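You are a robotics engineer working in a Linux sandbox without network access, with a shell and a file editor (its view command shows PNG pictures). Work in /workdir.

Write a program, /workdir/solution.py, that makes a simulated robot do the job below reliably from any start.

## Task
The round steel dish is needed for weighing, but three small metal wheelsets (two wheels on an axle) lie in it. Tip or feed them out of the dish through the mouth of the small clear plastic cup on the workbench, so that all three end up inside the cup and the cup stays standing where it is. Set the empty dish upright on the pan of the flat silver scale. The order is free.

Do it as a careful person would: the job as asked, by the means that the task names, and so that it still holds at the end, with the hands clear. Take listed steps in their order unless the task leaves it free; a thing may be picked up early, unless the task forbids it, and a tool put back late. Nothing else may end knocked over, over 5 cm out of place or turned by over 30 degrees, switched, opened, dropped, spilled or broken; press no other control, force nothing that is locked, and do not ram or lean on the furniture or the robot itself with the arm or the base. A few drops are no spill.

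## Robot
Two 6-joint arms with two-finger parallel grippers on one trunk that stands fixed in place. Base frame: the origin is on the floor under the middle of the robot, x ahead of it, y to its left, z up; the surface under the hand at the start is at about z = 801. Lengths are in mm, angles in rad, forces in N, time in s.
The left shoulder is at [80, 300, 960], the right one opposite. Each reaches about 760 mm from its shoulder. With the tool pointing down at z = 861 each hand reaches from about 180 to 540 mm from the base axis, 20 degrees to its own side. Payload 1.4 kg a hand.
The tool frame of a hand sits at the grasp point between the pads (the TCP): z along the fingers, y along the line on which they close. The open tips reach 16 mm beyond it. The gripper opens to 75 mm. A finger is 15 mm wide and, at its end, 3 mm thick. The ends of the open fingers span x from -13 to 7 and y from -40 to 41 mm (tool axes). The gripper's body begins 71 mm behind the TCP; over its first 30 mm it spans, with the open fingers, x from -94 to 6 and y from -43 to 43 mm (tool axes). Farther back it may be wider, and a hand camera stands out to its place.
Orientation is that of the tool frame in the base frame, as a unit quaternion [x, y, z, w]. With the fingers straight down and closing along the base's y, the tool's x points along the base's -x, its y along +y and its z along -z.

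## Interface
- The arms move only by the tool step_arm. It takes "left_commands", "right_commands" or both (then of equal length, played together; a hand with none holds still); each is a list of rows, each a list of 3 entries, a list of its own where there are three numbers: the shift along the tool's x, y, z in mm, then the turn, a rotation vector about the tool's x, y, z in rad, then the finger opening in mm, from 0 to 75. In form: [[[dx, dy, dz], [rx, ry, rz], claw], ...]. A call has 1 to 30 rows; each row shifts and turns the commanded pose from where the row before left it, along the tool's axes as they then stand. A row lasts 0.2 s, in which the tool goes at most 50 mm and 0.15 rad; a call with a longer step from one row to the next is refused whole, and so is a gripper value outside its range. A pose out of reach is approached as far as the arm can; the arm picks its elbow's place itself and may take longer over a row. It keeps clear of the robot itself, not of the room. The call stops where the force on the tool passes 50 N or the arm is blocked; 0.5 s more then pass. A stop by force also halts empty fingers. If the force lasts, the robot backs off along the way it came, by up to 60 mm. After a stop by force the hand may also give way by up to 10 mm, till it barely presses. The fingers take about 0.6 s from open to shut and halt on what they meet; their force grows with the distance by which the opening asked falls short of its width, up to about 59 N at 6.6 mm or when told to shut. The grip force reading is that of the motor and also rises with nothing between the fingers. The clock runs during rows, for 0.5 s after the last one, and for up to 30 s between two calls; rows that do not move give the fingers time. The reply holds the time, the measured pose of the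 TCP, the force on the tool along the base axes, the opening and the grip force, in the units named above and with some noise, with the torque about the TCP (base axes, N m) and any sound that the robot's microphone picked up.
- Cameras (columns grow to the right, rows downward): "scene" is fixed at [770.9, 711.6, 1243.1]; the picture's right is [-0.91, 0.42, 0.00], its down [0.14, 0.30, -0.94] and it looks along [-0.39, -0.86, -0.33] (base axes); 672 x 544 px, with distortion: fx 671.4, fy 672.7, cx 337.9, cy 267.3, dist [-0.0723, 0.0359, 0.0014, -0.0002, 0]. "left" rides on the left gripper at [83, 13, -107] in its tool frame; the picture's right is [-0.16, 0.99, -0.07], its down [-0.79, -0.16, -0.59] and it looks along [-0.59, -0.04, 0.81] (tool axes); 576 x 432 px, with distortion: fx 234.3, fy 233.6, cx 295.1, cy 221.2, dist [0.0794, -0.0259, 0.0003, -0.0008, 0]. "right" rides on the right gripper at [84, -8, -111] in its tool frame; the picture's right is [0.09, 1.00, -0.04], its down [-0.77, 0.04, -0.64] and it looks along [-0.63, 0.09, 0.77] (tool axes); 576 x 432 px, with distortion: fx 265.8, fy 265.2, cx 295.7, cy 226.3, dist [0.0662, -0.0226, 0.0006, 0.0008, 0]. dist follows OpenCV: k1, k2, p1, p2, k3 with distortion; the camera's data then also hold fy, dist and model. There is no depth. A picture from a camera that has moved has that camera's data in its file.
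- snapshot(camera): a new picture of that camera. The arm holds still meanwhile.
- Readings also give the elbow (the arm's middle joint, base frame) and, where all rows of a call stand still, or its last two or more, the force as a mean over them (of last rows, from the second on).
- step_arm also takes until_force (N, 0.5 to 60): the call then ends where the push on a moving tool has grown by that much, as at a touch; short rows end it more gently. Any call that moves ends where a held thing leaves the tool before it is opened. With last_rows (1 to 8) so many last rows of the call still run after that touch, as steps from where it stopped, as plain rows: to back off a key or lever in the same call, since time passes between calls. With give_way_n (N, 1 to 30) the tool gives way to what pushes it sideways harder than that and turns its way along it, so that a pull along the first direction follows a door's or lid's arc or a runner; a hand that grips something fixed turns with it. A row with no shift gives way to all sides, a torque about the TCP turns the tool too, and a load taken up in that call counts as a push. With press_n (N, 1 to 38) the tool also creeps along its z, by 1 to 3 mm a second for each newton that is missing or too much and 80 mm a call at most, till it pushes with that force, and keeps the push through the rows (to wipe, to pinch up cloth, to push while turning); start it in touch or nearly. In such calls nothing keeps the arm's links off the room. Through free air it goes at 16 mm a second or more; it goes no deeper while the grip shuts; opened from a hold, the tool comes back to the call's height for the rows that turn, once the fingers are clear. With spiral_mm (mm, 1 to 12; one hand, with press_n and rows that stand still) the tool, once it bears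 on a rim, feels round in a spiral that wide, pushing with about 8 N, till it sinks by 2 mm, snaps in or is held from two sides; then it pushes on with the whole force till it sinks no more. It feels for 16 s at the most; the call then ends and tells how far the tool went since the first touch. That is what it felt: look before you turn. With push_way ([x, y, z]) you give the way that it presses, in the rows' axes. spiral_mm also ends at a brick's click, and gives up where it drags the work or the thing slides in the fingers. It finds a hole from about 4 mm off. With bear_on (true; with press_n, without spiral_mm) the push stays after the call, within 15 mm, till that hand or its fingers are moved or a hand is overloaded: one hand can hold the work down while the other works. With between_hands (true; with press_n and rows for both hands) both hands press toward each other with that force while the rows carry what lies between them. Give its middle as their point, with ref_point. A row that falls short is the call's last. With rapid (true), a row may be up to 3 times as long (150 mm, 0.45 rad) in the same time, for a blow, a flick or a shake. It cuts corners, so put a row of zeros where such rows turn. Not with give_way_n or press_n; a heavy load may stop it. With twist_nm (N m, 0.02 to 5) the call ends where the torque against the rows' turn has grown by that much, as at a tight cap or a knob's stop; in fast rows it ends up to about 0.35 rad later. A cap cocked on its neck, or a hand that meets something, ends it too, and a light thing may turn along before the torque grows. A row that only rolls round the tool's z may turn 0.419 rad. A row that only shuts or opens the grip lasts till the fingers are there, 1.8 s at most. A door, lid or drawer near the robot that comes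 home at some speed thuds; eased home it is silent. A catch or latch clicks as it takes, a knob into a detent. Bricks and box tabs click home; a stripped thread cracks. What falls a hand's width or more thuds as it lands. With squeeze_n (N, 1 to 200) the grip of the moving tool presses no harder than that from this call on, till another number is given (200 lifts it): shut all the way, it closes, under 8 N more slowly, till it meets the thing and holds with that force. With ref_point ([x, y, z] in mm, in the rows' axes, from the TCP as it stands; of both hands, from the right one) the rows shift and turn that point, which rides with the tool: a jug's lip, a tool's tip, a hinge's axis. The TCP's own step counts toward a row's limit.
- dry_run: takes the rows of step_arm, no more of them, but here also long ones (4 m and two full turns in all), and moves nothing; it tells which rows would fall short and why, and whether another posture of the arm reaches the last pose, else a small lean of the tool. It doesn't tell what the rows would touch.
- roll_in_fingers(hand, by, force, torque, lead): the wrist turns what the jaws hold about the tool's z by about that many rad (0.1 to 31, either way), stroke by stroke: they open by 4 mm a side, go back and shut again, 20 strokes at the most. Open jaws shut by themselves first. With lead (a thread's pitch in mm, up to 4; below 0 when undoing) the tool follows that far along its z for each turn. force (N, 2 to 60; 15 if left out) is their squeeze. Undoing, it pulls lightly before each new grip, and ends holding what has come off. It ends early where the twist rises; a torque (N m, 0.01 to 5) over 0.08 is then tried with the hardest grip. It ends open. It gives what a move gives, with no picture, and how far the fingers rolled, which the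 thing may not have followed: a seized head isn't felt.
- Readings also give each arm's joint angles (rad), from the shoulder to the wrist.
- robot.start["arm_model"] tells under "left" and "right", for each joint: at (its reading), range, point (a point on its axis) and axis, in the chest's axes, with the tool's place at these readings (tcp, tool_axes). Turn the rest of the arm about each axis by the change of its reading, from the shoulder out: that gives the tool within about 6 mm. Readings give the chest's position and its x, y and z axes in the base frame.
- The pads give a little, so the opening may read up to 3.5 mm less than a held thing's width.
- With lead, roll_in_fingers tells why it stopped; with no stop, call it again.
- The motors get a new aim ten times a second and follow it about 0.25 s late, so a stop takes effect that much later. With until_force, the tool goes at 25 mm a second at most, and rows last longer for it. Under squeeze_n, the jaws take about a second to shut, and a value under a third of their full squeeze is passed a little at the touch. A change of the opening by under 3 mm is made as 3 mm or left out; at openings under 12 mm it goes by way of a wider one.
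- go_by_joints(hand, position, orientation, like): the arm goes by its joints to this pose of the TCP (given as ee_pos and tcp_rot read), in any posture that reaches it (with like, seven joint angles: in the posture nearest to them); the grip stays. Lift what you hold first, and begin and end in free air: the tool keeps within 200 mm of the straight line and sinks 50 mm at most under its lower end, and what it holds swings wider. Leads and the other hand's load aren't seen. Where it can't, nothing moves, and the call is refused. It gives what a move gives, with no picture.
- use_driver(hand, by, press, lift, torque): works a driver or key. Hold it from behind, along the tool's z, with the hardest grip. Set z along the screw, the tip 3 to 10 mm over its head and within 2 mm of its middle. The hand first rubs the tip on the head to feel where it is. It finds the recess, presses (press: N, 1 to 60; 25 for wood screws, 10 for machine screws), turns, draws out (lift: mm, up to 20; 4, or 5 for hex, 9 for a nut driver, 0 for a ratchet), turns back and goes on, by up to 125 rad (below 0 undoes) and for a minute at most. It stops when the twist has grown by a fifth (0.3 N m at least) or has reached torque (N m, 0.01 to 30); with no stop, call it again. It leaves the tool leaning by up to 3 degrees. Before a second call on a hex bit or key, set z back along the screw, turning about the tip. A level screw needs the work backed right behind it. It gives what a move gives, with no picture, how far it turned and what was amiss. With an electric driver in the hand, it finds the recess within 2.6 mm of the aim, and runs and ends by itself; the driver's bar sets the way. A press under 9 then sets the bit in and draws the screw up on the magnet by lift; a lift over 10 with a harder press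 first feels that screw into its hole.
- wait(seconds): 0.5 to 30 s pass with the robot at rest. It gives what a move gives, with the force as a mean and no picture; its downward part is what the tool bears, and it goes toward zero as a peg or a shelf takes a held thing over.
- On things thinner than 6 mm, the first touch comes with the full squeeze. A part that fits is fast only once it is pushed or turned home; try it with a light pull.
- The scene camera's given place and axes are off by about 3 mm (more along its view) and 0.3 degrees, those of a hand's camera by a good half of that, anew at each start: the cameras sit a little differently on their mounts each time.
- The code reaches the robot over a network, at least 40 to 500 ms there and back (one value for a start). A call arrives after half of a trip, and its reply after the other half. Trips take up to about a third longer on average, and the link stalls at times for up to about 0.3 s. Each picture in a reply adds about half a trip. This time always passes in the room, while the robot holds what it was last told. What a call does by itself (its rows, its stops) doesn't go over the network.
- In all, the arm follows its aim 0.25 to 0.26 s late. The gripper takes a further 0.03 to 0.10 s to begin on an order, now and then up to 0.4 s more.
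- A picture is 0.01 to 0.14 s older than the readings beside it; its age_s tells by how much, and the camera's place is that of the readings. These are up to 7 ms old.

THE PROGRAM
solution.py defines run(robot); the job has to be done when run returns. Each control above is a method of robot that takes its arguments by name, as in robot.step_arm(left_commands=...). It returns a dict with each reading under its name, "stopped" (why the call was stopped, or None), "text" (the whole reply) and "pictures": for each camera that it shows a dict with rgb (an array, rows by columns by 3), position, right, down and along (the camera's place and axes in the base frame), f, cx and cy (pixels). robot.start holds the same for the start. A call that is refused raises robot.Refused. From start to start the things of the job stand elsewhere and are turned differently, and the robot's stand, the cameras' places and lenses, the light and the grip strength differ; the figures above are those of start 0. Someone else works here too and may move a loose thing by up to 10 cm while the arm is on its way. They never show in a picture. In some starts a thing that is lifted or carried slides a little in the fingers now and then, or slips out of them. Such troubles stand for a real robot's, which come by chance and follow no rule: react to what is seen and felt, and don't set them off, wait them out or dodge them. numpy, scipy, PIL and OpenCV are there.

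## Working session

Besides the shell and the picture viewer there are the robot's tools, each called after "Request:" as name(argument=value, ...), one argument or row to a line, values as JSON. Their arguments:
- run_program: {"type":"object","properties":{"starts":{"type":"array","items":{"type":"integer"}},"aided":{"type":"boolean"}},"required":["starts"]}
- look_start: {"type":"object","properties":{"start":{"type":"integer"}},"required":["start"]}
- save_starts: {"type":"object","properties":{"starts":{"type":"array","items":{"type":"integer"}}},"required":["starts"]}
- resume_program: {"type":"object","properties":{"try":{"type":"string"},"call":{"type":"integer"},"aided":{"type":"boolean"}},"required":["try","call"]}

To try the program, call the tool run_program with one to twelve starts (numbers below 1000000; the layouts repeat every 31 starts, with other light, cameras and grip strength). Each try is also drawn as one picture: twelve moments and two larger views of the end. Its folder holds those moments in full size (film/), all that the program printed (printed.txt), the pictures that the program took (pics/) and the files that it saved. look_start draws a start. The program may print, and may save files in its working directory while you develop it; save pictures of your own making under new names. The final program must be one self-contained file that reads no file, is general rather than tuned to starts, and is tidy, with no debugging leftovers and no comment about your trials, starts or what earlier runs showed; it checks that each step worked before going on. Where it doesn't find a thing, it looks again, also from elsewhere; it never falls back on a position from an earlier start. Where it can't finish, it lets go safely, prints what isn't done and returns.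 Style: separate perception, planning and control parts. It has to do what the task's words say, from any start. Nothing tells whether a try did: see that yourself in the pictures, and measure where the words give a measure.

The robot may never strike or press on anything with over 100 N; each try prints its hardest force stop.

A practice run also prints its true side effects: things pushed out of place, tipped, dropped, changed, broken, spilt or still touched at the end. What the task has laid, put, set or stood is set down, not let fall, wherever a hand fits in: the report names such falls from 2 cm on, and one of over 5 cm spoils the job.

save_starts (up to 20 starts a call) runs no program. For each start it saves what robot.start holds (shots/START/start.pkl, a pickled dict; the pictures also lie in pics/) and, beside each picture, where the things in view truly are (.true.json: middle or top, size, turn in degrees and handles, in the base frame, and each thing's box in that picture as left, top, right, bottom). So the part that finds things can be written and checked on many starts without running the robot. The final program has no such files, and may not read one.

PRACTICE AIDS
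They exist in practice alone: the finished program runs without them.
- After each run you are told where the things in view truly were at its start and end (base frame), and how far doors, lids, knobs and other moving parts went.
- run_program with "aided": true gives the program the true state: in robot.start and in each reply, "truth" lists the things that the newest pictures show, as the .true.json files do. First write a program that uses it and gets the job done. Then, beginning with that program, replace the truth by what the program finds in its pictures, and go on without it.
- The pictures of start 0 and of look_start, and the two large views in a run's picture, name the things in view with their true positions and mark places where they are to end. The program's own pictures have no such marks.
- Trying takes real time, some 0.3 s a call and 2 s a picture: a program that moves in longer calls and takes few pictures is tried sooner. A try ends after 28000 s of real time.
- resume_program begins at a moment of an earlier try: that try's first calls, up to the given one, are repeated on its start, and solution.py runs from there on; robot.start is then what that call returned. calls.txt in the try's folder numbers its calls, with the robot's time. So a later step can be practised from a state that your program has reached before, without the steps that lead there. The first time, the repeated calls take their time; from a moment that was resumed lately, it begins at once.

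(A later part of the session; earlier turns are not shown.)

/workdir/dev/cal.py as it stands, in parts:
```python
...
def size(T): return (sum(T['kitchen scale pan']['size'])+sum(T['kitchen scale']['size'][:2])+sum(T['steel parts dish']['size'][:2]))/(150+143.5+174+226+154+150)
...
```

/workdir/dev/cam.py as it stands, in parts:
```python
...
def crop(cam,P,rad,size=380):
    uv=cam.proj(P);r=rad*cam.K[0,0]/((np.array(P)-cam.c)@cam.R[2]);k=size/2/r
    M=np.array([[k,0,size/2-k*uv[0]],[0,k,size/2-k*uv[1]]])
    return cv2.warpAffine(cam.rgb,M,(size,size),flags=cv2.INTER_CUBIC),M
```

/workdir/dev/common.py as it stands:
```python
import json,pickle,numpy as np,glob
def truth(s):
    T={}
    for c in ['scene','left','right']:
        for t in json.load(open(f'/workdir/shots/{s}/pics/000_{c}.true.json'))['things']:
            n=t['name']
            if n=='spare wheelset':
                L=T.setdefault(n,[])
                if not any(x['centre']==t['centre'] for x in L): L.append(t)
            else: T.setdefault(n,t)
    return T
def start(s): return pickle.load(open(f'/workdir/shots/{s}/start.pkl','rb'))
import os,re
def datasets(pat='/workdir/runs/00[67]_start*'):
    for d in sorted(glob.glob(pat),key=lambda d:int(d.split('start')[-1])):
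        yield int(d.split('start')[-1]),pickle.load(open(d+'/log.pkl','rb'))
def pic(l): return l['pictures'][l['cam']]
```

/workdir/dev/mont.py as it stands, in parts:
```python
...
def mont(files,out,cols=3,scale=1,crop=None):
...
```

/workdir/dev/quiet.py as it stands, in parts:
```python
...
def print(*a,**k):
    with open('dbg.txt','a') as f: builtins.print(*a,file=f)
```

```bash
cd /workdir; cat dev/e3.py dev/e2.py dev/quiet.py dev/mont.py; cat shots/0/pics/*scene*.true.json | head -c 3000
```

```text
def run(robot):
    L=Arm(robot,'left');Rr=Arm(robot,'right')
    rng=np.random.default_rng(int(robot.start['pictures']['scene']['position'][0]*10)%100000)
    for A in (L,Rr):
        if A.p[2]<960: A.go(np.r_[A.p[:2],960])
        A.park()
    r=snap(robot,'scene','parked')
    tr=robot.start['truth']+r['truth']
    T={t['name']:t for t in tr}
    dish=np.array(T['steel parts dish']['centre']);cup=np.array(T['mixing cup']['centre']);z0,top=T['mixing cup']['foot_top_z'];pan=np.array(T['kitchen scale pan']['top'])
    def look(A,P,g,tag):
        if P is None:return
        A.travel(*P,g=g,hold=1);return snap(robot,A.side,tag,A)
    look(L,L.pose(L.polar(370,-0.3,960)),0,'survey')
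    look(L,L.pose(L.polar(410,-0.6,960),roll=-0.9),0,'survey')
    u=np.array([np.cos(L.az(dish)),np.sin(L.az(dish)),0])
    r=look(L,L.pose(np.r_[dish[:2],z0+130]),75,'dish_hi')
    r=look(L,L.pose(np.r_[dish[:2],z0+70]+u*25),75,'dish_lo')
    W=[t for t in r['truth'] if t['name']=='spare wheelset']
    for w in W[:3]:
        look(L,L.pose(np.r_[w['centre'][:2],z0+58],np.radians(w['yaw']+90)),[28,40,75][rng.integers(3)],'wheel')
    L.travel(*L.pose(np.r_[dish[:2],z0+100]))
    look(L,L.pose(np.r_[cup[:2],top+80],tilt0=0.1),11,'cup_hi')
    look(L,L.pose(np.r_[cup[:2],top+40],tilt0=0.25),11,'cup_mid')
    look(L,L.pose(np.r_[cup[:2],top+22],tilt0=0.25),11,'cup_lo')
    L.travel(*L.pose(np.r_[cup[:2],top+80],tilt0=0.25))
    L.park()
    look(Rr,Rr.pose(Rr.polar(370,-0.2,960)),0,'survey')
    look(Rr,Rr.pose(Rr.polar(410,-0.4,960),roll=1.1),0,'survey')
    look(Rr,Rr.pose(pan+[0,0,90],roll=1.4,tilt0=0.3),0,'scale')
    rad=T['steel parts dish']['size'][1]/2-3
    for flip in (1,-1):
        P=rimpose(dish,z0+43+60,rad,Rr.az(dish)+np.pi,flip,0.0,0)
        for k in range(20):
            if Rr.ok(*P):break
            P=(P[0]-10*np.array([np.cos(Rr.az(dish)),np.sin(Rr.az(dish)),0]),P[1])
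        if flip==-1: Rr.travel(*Rr.pose(P[0]+[0,0,10]))
        look(Rr,P,30,'rim')
    pickle.dump(dict(log=LOG,truth=T,wheels=W),open('log.pkl','wb'))
def settle(L,p,R=None,g=None,n=3,tol=1.0,axes=(1,1,1)):
    p=np.array(p,float)
    L.go(p,R,g)
    for i in range(n):
        e=(p-L.meas()[0])*axes
        if np.linalg.norm(e)<tol:break
        L.go(L.p+e,tag='corr')
def run(robot):
    tr=robot.start['truth']
    T={t['name']:t for t in tr}
    W=[t for t in tr if t['name']=='spare wheelset']
    dish=np.array(T['steel parts dish']['centre']);cup=np.array(T['mixing cup']['centre']);top=T['mixing cup']['foot_top_z'][1]
    L=Arm(robot,'left');Rr=Arm(robot,'right')
    L.go(np.r_[L.p[:2],max(L.p[2],top+60)])
    Rr.go(np.r_[Rr.p[:2],max(Rr.p[2],top+60)])
    Rr.go(np.r_[cup[:2]+[-40,-110],top+10],orient(0.5,0.3,0.5))
    for k,w in enumerate(W):
        c=np.array(w['centre']);a=np.radians(w['yaw']+90);fl=w['foot_top_z'][0]
        tilt=[0.05,0.2,0.35][k]
        R=orient(a,tilt)
        tip=R@[1,0,16]
        p=np.r_[c[:2],fl]-tip
        L.go(np.r_[p[:2],top+40],R,26)
        settle(L,p+[0,0,14],axes=(1,1,0))
        snap(robot,'left','pre',L)
        L.go(L.p+[0,0,p[2]+6-L.meas()[0][2]])
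        for i in range(8):
            z=L.meas()[0][2];L.go(L.p+[0,0,-2.5],tag='down')
            if z-L.meas()[0][2]<0.8:break
        print('touch tip',L.meas()[0]+tip,'floor',fl,c)
        snap(robot,'left','down',L)
        L.go(L.p+[0,0,5],g=0,hold=6,squeeze_n=12)
        snap(robot,'left','shut',L)
        L.go(np.r_[L.p[:2],top+45],step=15)
        r=snap(robot,'left','lift',L);print(L.meas()[0],[t for t in r['truth'] if t['name']=='spare wheelset'])
        R=orient(az(cup),0.35);tip=R@[1,0,12]
        settle(L,np.r_[cup[:2],top+25]-tip,R,axes=(1,1,0))
        snap(robot,'left','cup',L);snap(robot,'right','cup',Rr)
        settle(L,np.r_[cup[:2],top-15]-tip,R,axes=(1,1,0))
        r=snap(robot,'left','in',L);snap(robot,'right','in',Rr);print(L.meas()[0]+tip,[t for t in r['truth'] if t['name']=='spare wheelset'])
        L.go(L.p,g=18,hold=3)
        L.go(L.p+[0,0,70],step=15)
        r=snap(robot,'left','out',L);print([t for t in r['truth'] if t['name'] in('spare wheelset','mixing cup')])
    pickle.dump(LOG,open('log.pkl','wb'))
import builtins
def print(*a,**k):
    with open('dbg.txt','a') as f: builtins.print(*a,file=f)
import sys
from PIL import Image,ImageDraw
def mont(files,out,cols=3,scale=1,crop=None):
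    ims=[Image.open(f).convert('RGB') if isinstance(f,str) else Image.fromarray(f) for f in files]
    if crop: ims=[i.crop(crop) for i in ims]
    ims=[i.resize((int(i.width*scale),int(i.height*scale)),Image.LANCZOS) for i in ims]
    w=max(i.width for i in ims);h=max(i.height for i in ims)
    M=Image.new('RGB',(w*cols,h*((len(ims)+cols-1)//cols)))
    for k,i in enumerate(ims):
        M.paste(i,(k%cols*w,k//cols*h))
        if isinstance(files[k],str): ImageDraw.Draw(M).text((k%cols*w+3,k//cols*h+3),files[k][-40:],fill=(255,255,0))
    M.save(out)
if __name__=='__main__':
    mont(sys.argv[4:],sys.argv[1],int(sys.argv[2]),float(sys.argv[3]))
{"time_s": 0.0, "things": [{"name": "spare wheelset", "centre": [487.0, 180.0, 821.0], "size": [11.0, 25.0, 11.0], "yaw": -81.0, "tilt": 0, "foot_top_z": [816.0, 827.0], "box": [362, 445, 384, 459]}, {"name": "mixing cup", "centre": [431.0, -22.0, 827.0], "size": [54.0, 52.0, 52.0], "yaw": -16.0, "tilt": 0, "foot_top_z": [801.0, 853.0], "box": [320, 332, 361, 382]}, {"name": "spare wheelset", "centre": [496.0, 123.0, 821.0], "size": [11.0, 25.0, 11.0], "yaw": -81.0, "tilt": 0, "foot_top_z": [816.0, 827.0], "box": [332, 421, 353, 435]}, {"name": "spare wheelset", "centre": [451.0, 145.0, 821.0], "size": [11.0, 25.0, 11.0], "yaw": -81.0, "tilt": 0, "foot_top_z": [816.0, 827.0], "box": [377, 421, 398, 436]}, {"name": "steel parts dish", "centre": [476.0, 149.0, 823.0], "size": [155.0, 151.0, 43.0], "yaw": -81.0, "tilt": 0, "foot_top_z": [801.0, 844.0], "box": [297, 382, 441, 480]}, {"name": "kitchen scale pan", "top": [489.0, -273.0, 820.0], "size": [151.0, 144.0], "yaw": -102.0}, {"name": "kitchen scale tare button", "centre": [372.0, -306.0, 821.0], "handles": [[372.0, -306.0, 822.0]], "moves": "slides", "axis": [0.0, 0.0, -1.0],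 "now": -0.0, "shut_open": [0.0, 2.0], "box": [298, 285, 309, 290]}, {"name": "kitchen scale", "centre": [471.0, -269.0, 810.0], "size": [175.0, 227.0, 19.0], "yaw": -102.0, "tilt": 0, "foot_top_z": [801.0, 820.0], "box": [184, 282, 332, 337]}, {"name": "soldering iron cord", "centre": [707.0, -239.0, 805.0], "corners": [[907.0, -272.0, 818.0], [907.0, -272.0, 818.0], [604.0, -138.0, 804.0], [604.0, -327.0, 803.0]], "top_z": 840.0, "box": [-6, 313, 197, 370]}, {"name": "sound decoder", "centre": [742.0, 458.0, 863.0], "size": [75.0, 18.0, 11.0], "yaw": -75.0, "tilt": 0, "foot_top_z": [857.0, 868.0]}, {"name": "motor flywheel", "centre": [741.0, 460.0, 847.0], "handles": [[749.0, 430.0, 847.0]], "moves": "turns", "axis": [0.26, -0.97, 0.0], "pivot": [742.0, 456.0, 847.0], "now": 0.0, "shut_open": [0.0, 360.0]}, {"name": "locomotive chassis", "centre": [742.0, 455.0, 842.0], "size": [214.0, 37.0, 45.0], "yaw": -75.0, "tilt": 0, "foot_top_z": [820.0, 865.0]}, {"name": "wire harness", "centre": [732.0, 502.0, 879.0], "handles": [[731.0, 505.0, 888.0]], "moves": "turns", "axis": [0.97, 0.26, 0.0], "pivot": [733.0, 497.0, 870.0], "now": -0.0, "shut_open": [-100.0, 0.0]}, {"name": "harness socket", "centre": [731.0, 508.0, 893.0], "handles": [[731.0, 509.0, 894.0]], "moves": "turns", "axis": [1.0, 0.03, 0.0], "pivot": [731.0, 505.0, 888.0], "now": -25.0, "shut_open": [-25.0, 90.0]}, {"name": "front truck", "centre": [724.0, 524.0, 829.0], "moves": "turns", "axis": [0.97, 0.26, 0.0], "pivot": [724.0, 522.0, 832.0], "now": -0.0, "shut_open": [0.0, 4.0]}, {"name": "soldering iron", "centre": [778.0, -121.0, 840.0], "size": [192.0, 21.0, 21.0], "yaw": 2.0, "tilt": 5, "foot_top_z": [829.0, 851.0], "box": [-6, 350, 137, 385]}]}
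```

View /workdir/start0/pics/000_scene.png

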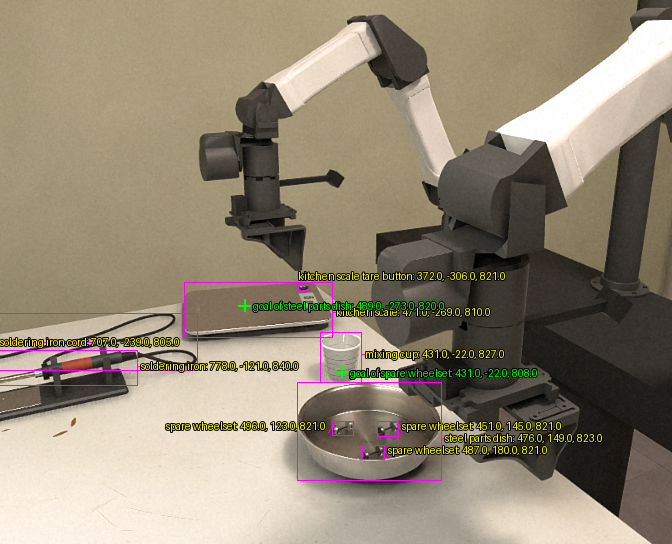

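```bash
cd /workdir/dev; cat > /tmp/v.py <<'E'
import sys;sys.path.insert(0,'/workdir/dev')
from cal import *
for s,D in datasets('/workdir/runs/007_start3'):
    mont([pic(l)['rgb'] for l in D['log']],'/tmp/a.png',4,.75)
    print([ (l['cam'],l['tag']) for l in D['log']])
E
python /tmp/v.py
```

```text
[('scene', 'parked'), ('left', 'survey'), ('left', 'survey'), ('left', 'dish_hi'), ('left', 'dish_lo'), ('left', 'wheel'), ('left', 'wheel'), ('left', 'wheel'), ('left', 'cup_hi'), ('left', 'cup_mid'), ('left', 'cup_lo'), ('right', 'survey'), ('right', 'survey'), ('right', 'scale'), ('right', 'rim'), ('right', 'rim')]
```

View /tmp/a.png

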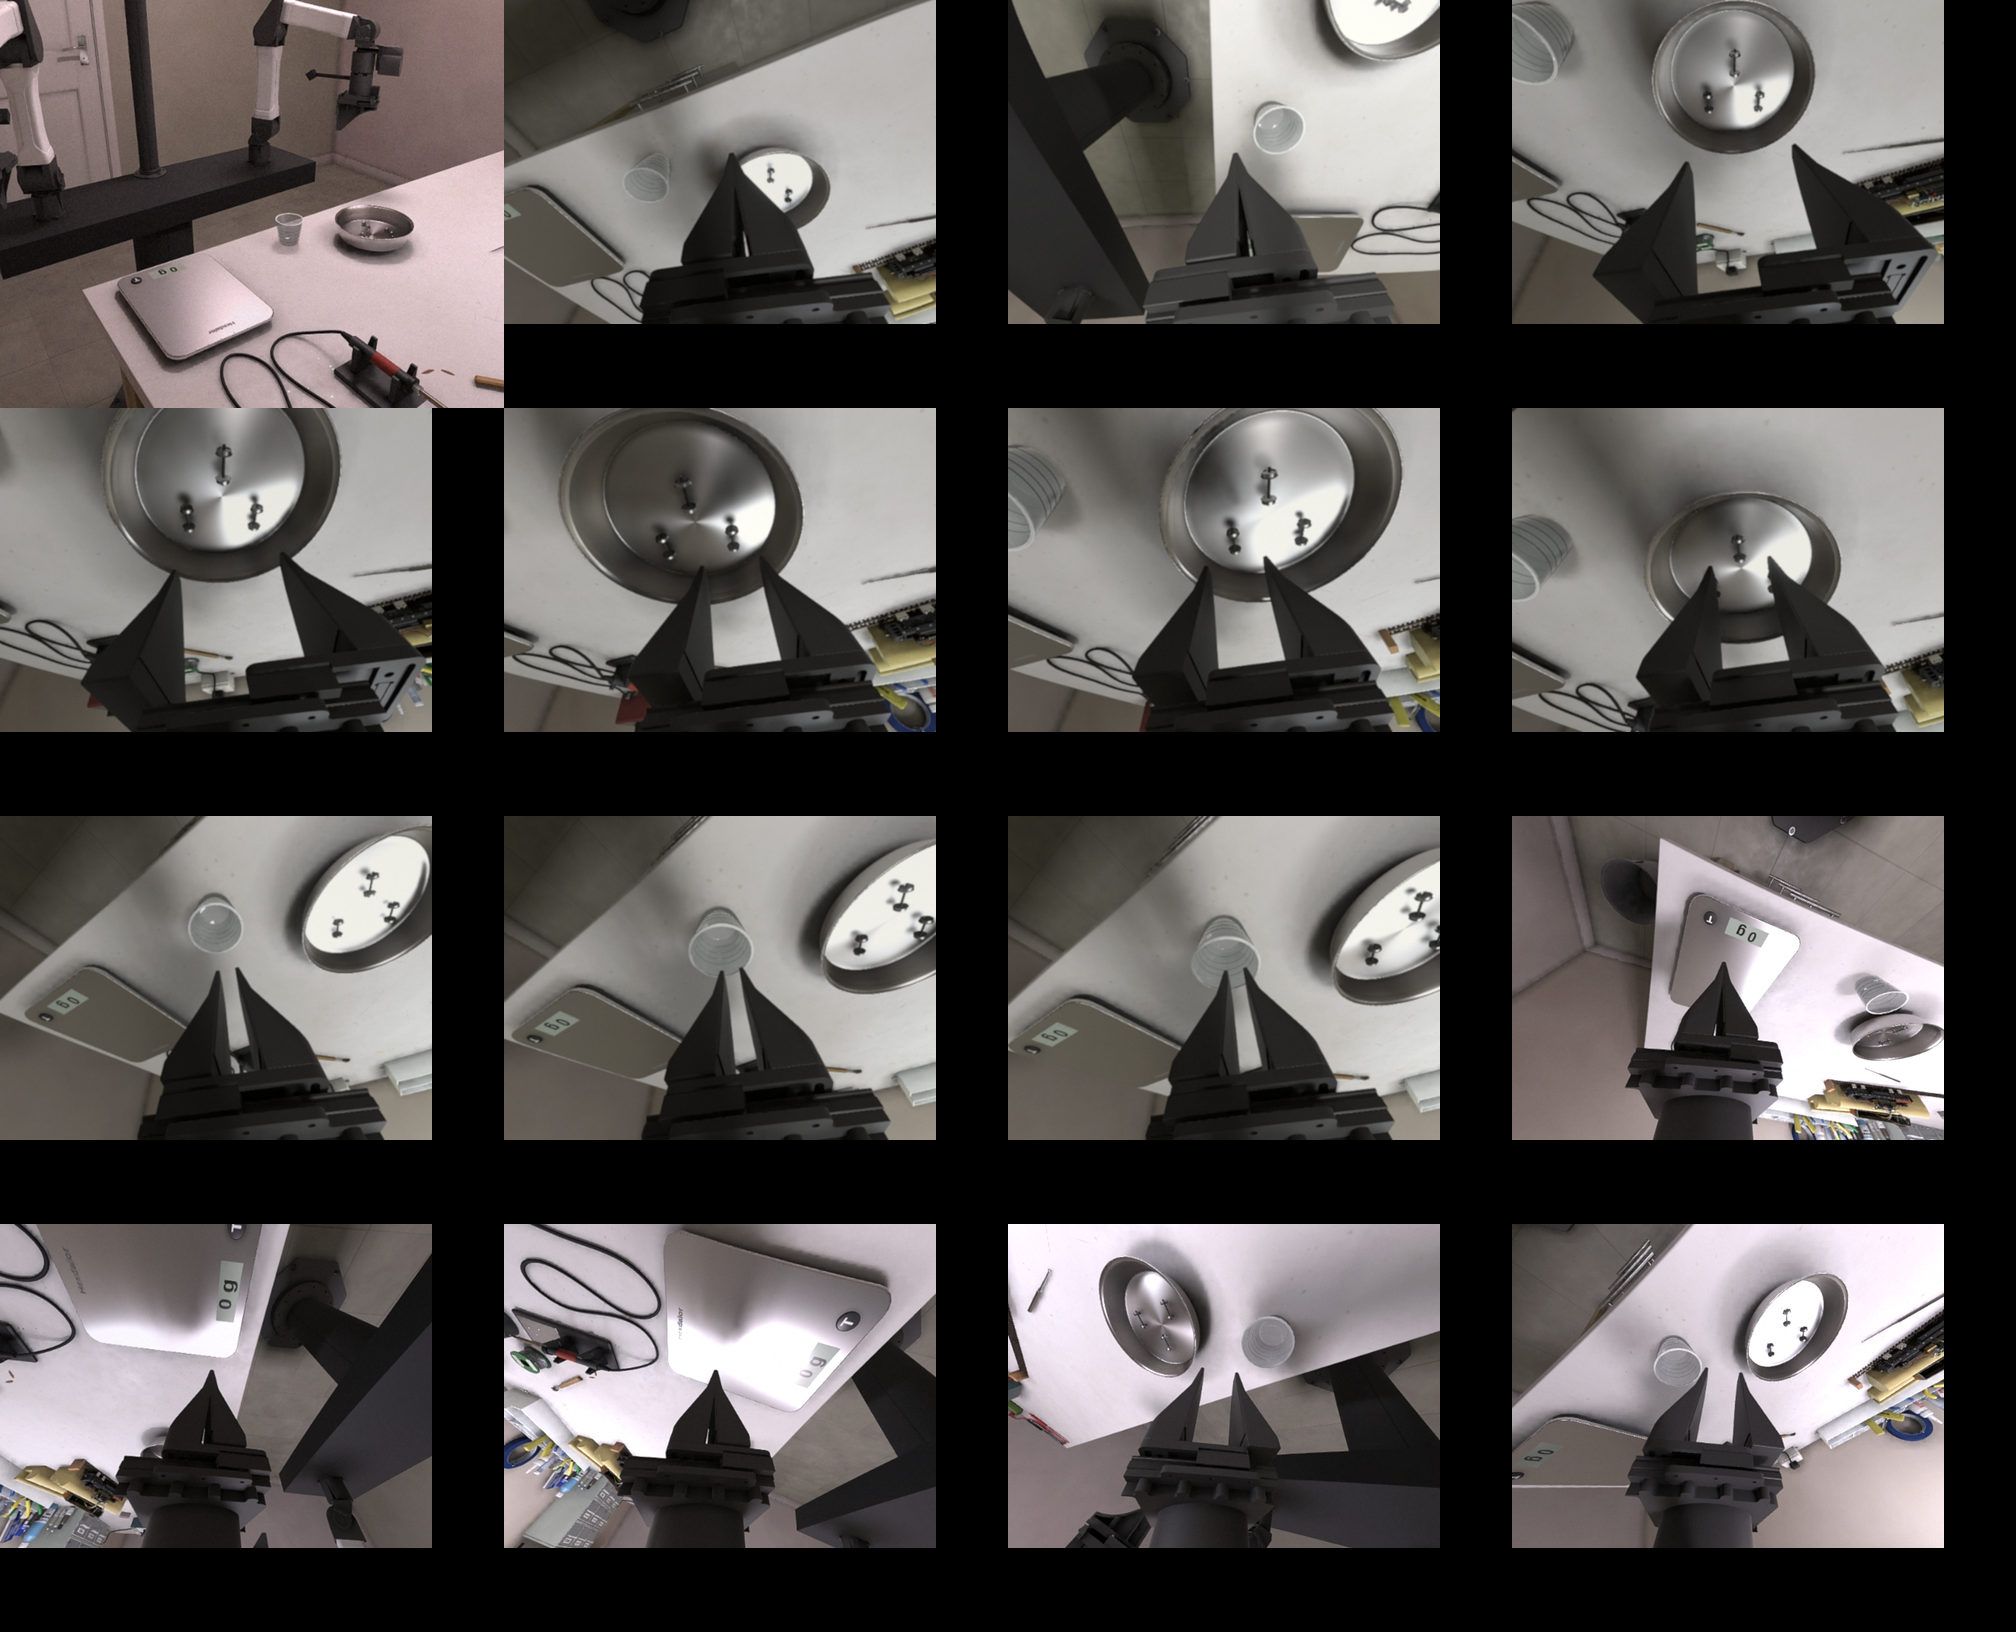

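```bash
cd /workdir/dev; cat > /tmp/v.py <<'E'
import sys;sys.path.insert(0,'/workdir/dev')
from cal import *
A=[]
for s,D in datasets():
    T=D['truth'];k=size(T)
    print(s,round(k,3),np.array(T['mixing cup']['size'])/k,np.array(T['steel parts dish']['size'])/k,np.array(T['kitchen scale']['size'])/k,np.array(D['wheels'][0]['size'])/k)
    if s in (1,4,8,12):
      for l in D['log']:
        c=Cam(pic(l))
        if l['tag'] in('parked','cup_hi','cup_lo'):A.append(crop(c,T['mixing cup']['centre'],55,330)[0])
        if l['tag'] in('parked','dish_hi'):A.append(crop(c,T['steel parts dish']['centre'],100,330)[0])
mont(A,'/tmp/a.png',5)
E
python /tmp/v.py
```

```text
1 1.034 [53.21 52.25 52.25] [153.83 149.96  43.54] [174.15 225.43  18.38] [11.61 24.19 11.61]
2 0.932 [53.63 51.48 51.48] [153.38 150.16  42.9 ] [174.83 225.24  18.23] [11.8  24.67 11.8 ]
3 1.033 [53.26 52.3  51.33] [153.98 150.11  43.58] [174.32 225.65  18.4 ] [11.62 24.21 11.62]
4 1.006 [53.7  51.71 51.71] [154.15 150.17  42.76] [174.04 225.76  18.9 ] [10.94 24.86 10.94]
5 1.026 [53.63 51.68 51.68] [154.06 150.16  42.9 ] [174.54 225.24  18.53] [11.7  24.38 11.7 ]
7 0.927 [52.84 51.76 51.76] [154.21 149.89  43.14] [174.7  225.38  18.33] [10.78 24.8  10.78]
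8 0.907 [52.91 51.8  51.8 ] [154.31 149.9   42.99] [174.15 225.95  18.74] [11.02 24.25 11.02]
9 1.047 [53.51 51.59 51.59] [153.83 150.01  43.  ] [174.85 225.49  18.15] [11.47 24.84 11.47]
10 0.905 [53.02 51.92 51.92] [153.55 150.23  43.08] [174.53 225.35  18.78] [11.05 24.3  11.05]
12 1.015 [53.23 52.24 52.24] [153.76 149.82  43.37] [174.46 225.72  18.73] [10.84 24.64 10.84]
13 0.928 [53.86 51.71 51.71] [154.04 149.73  43.09] [174.51 226.21  18.31] [10.77 24.78 10.77]
19 0.998 [53.08 52.08 52.08] [154.23 150.23  43.06] [174.26 225.34  18.03] [11.02 25.04 11.02]
28 0.902 [53.2  52.09 52.09] [154.06 149.62  43.23] [174.01 226.1   18.84] [11.08 24.38 11.08]
29 1.022 [53.84 51.88 51.88] [153.69 149.77  43.07] [174.24 226.13  18.6 ] [11.75 24.47 11.75]
```

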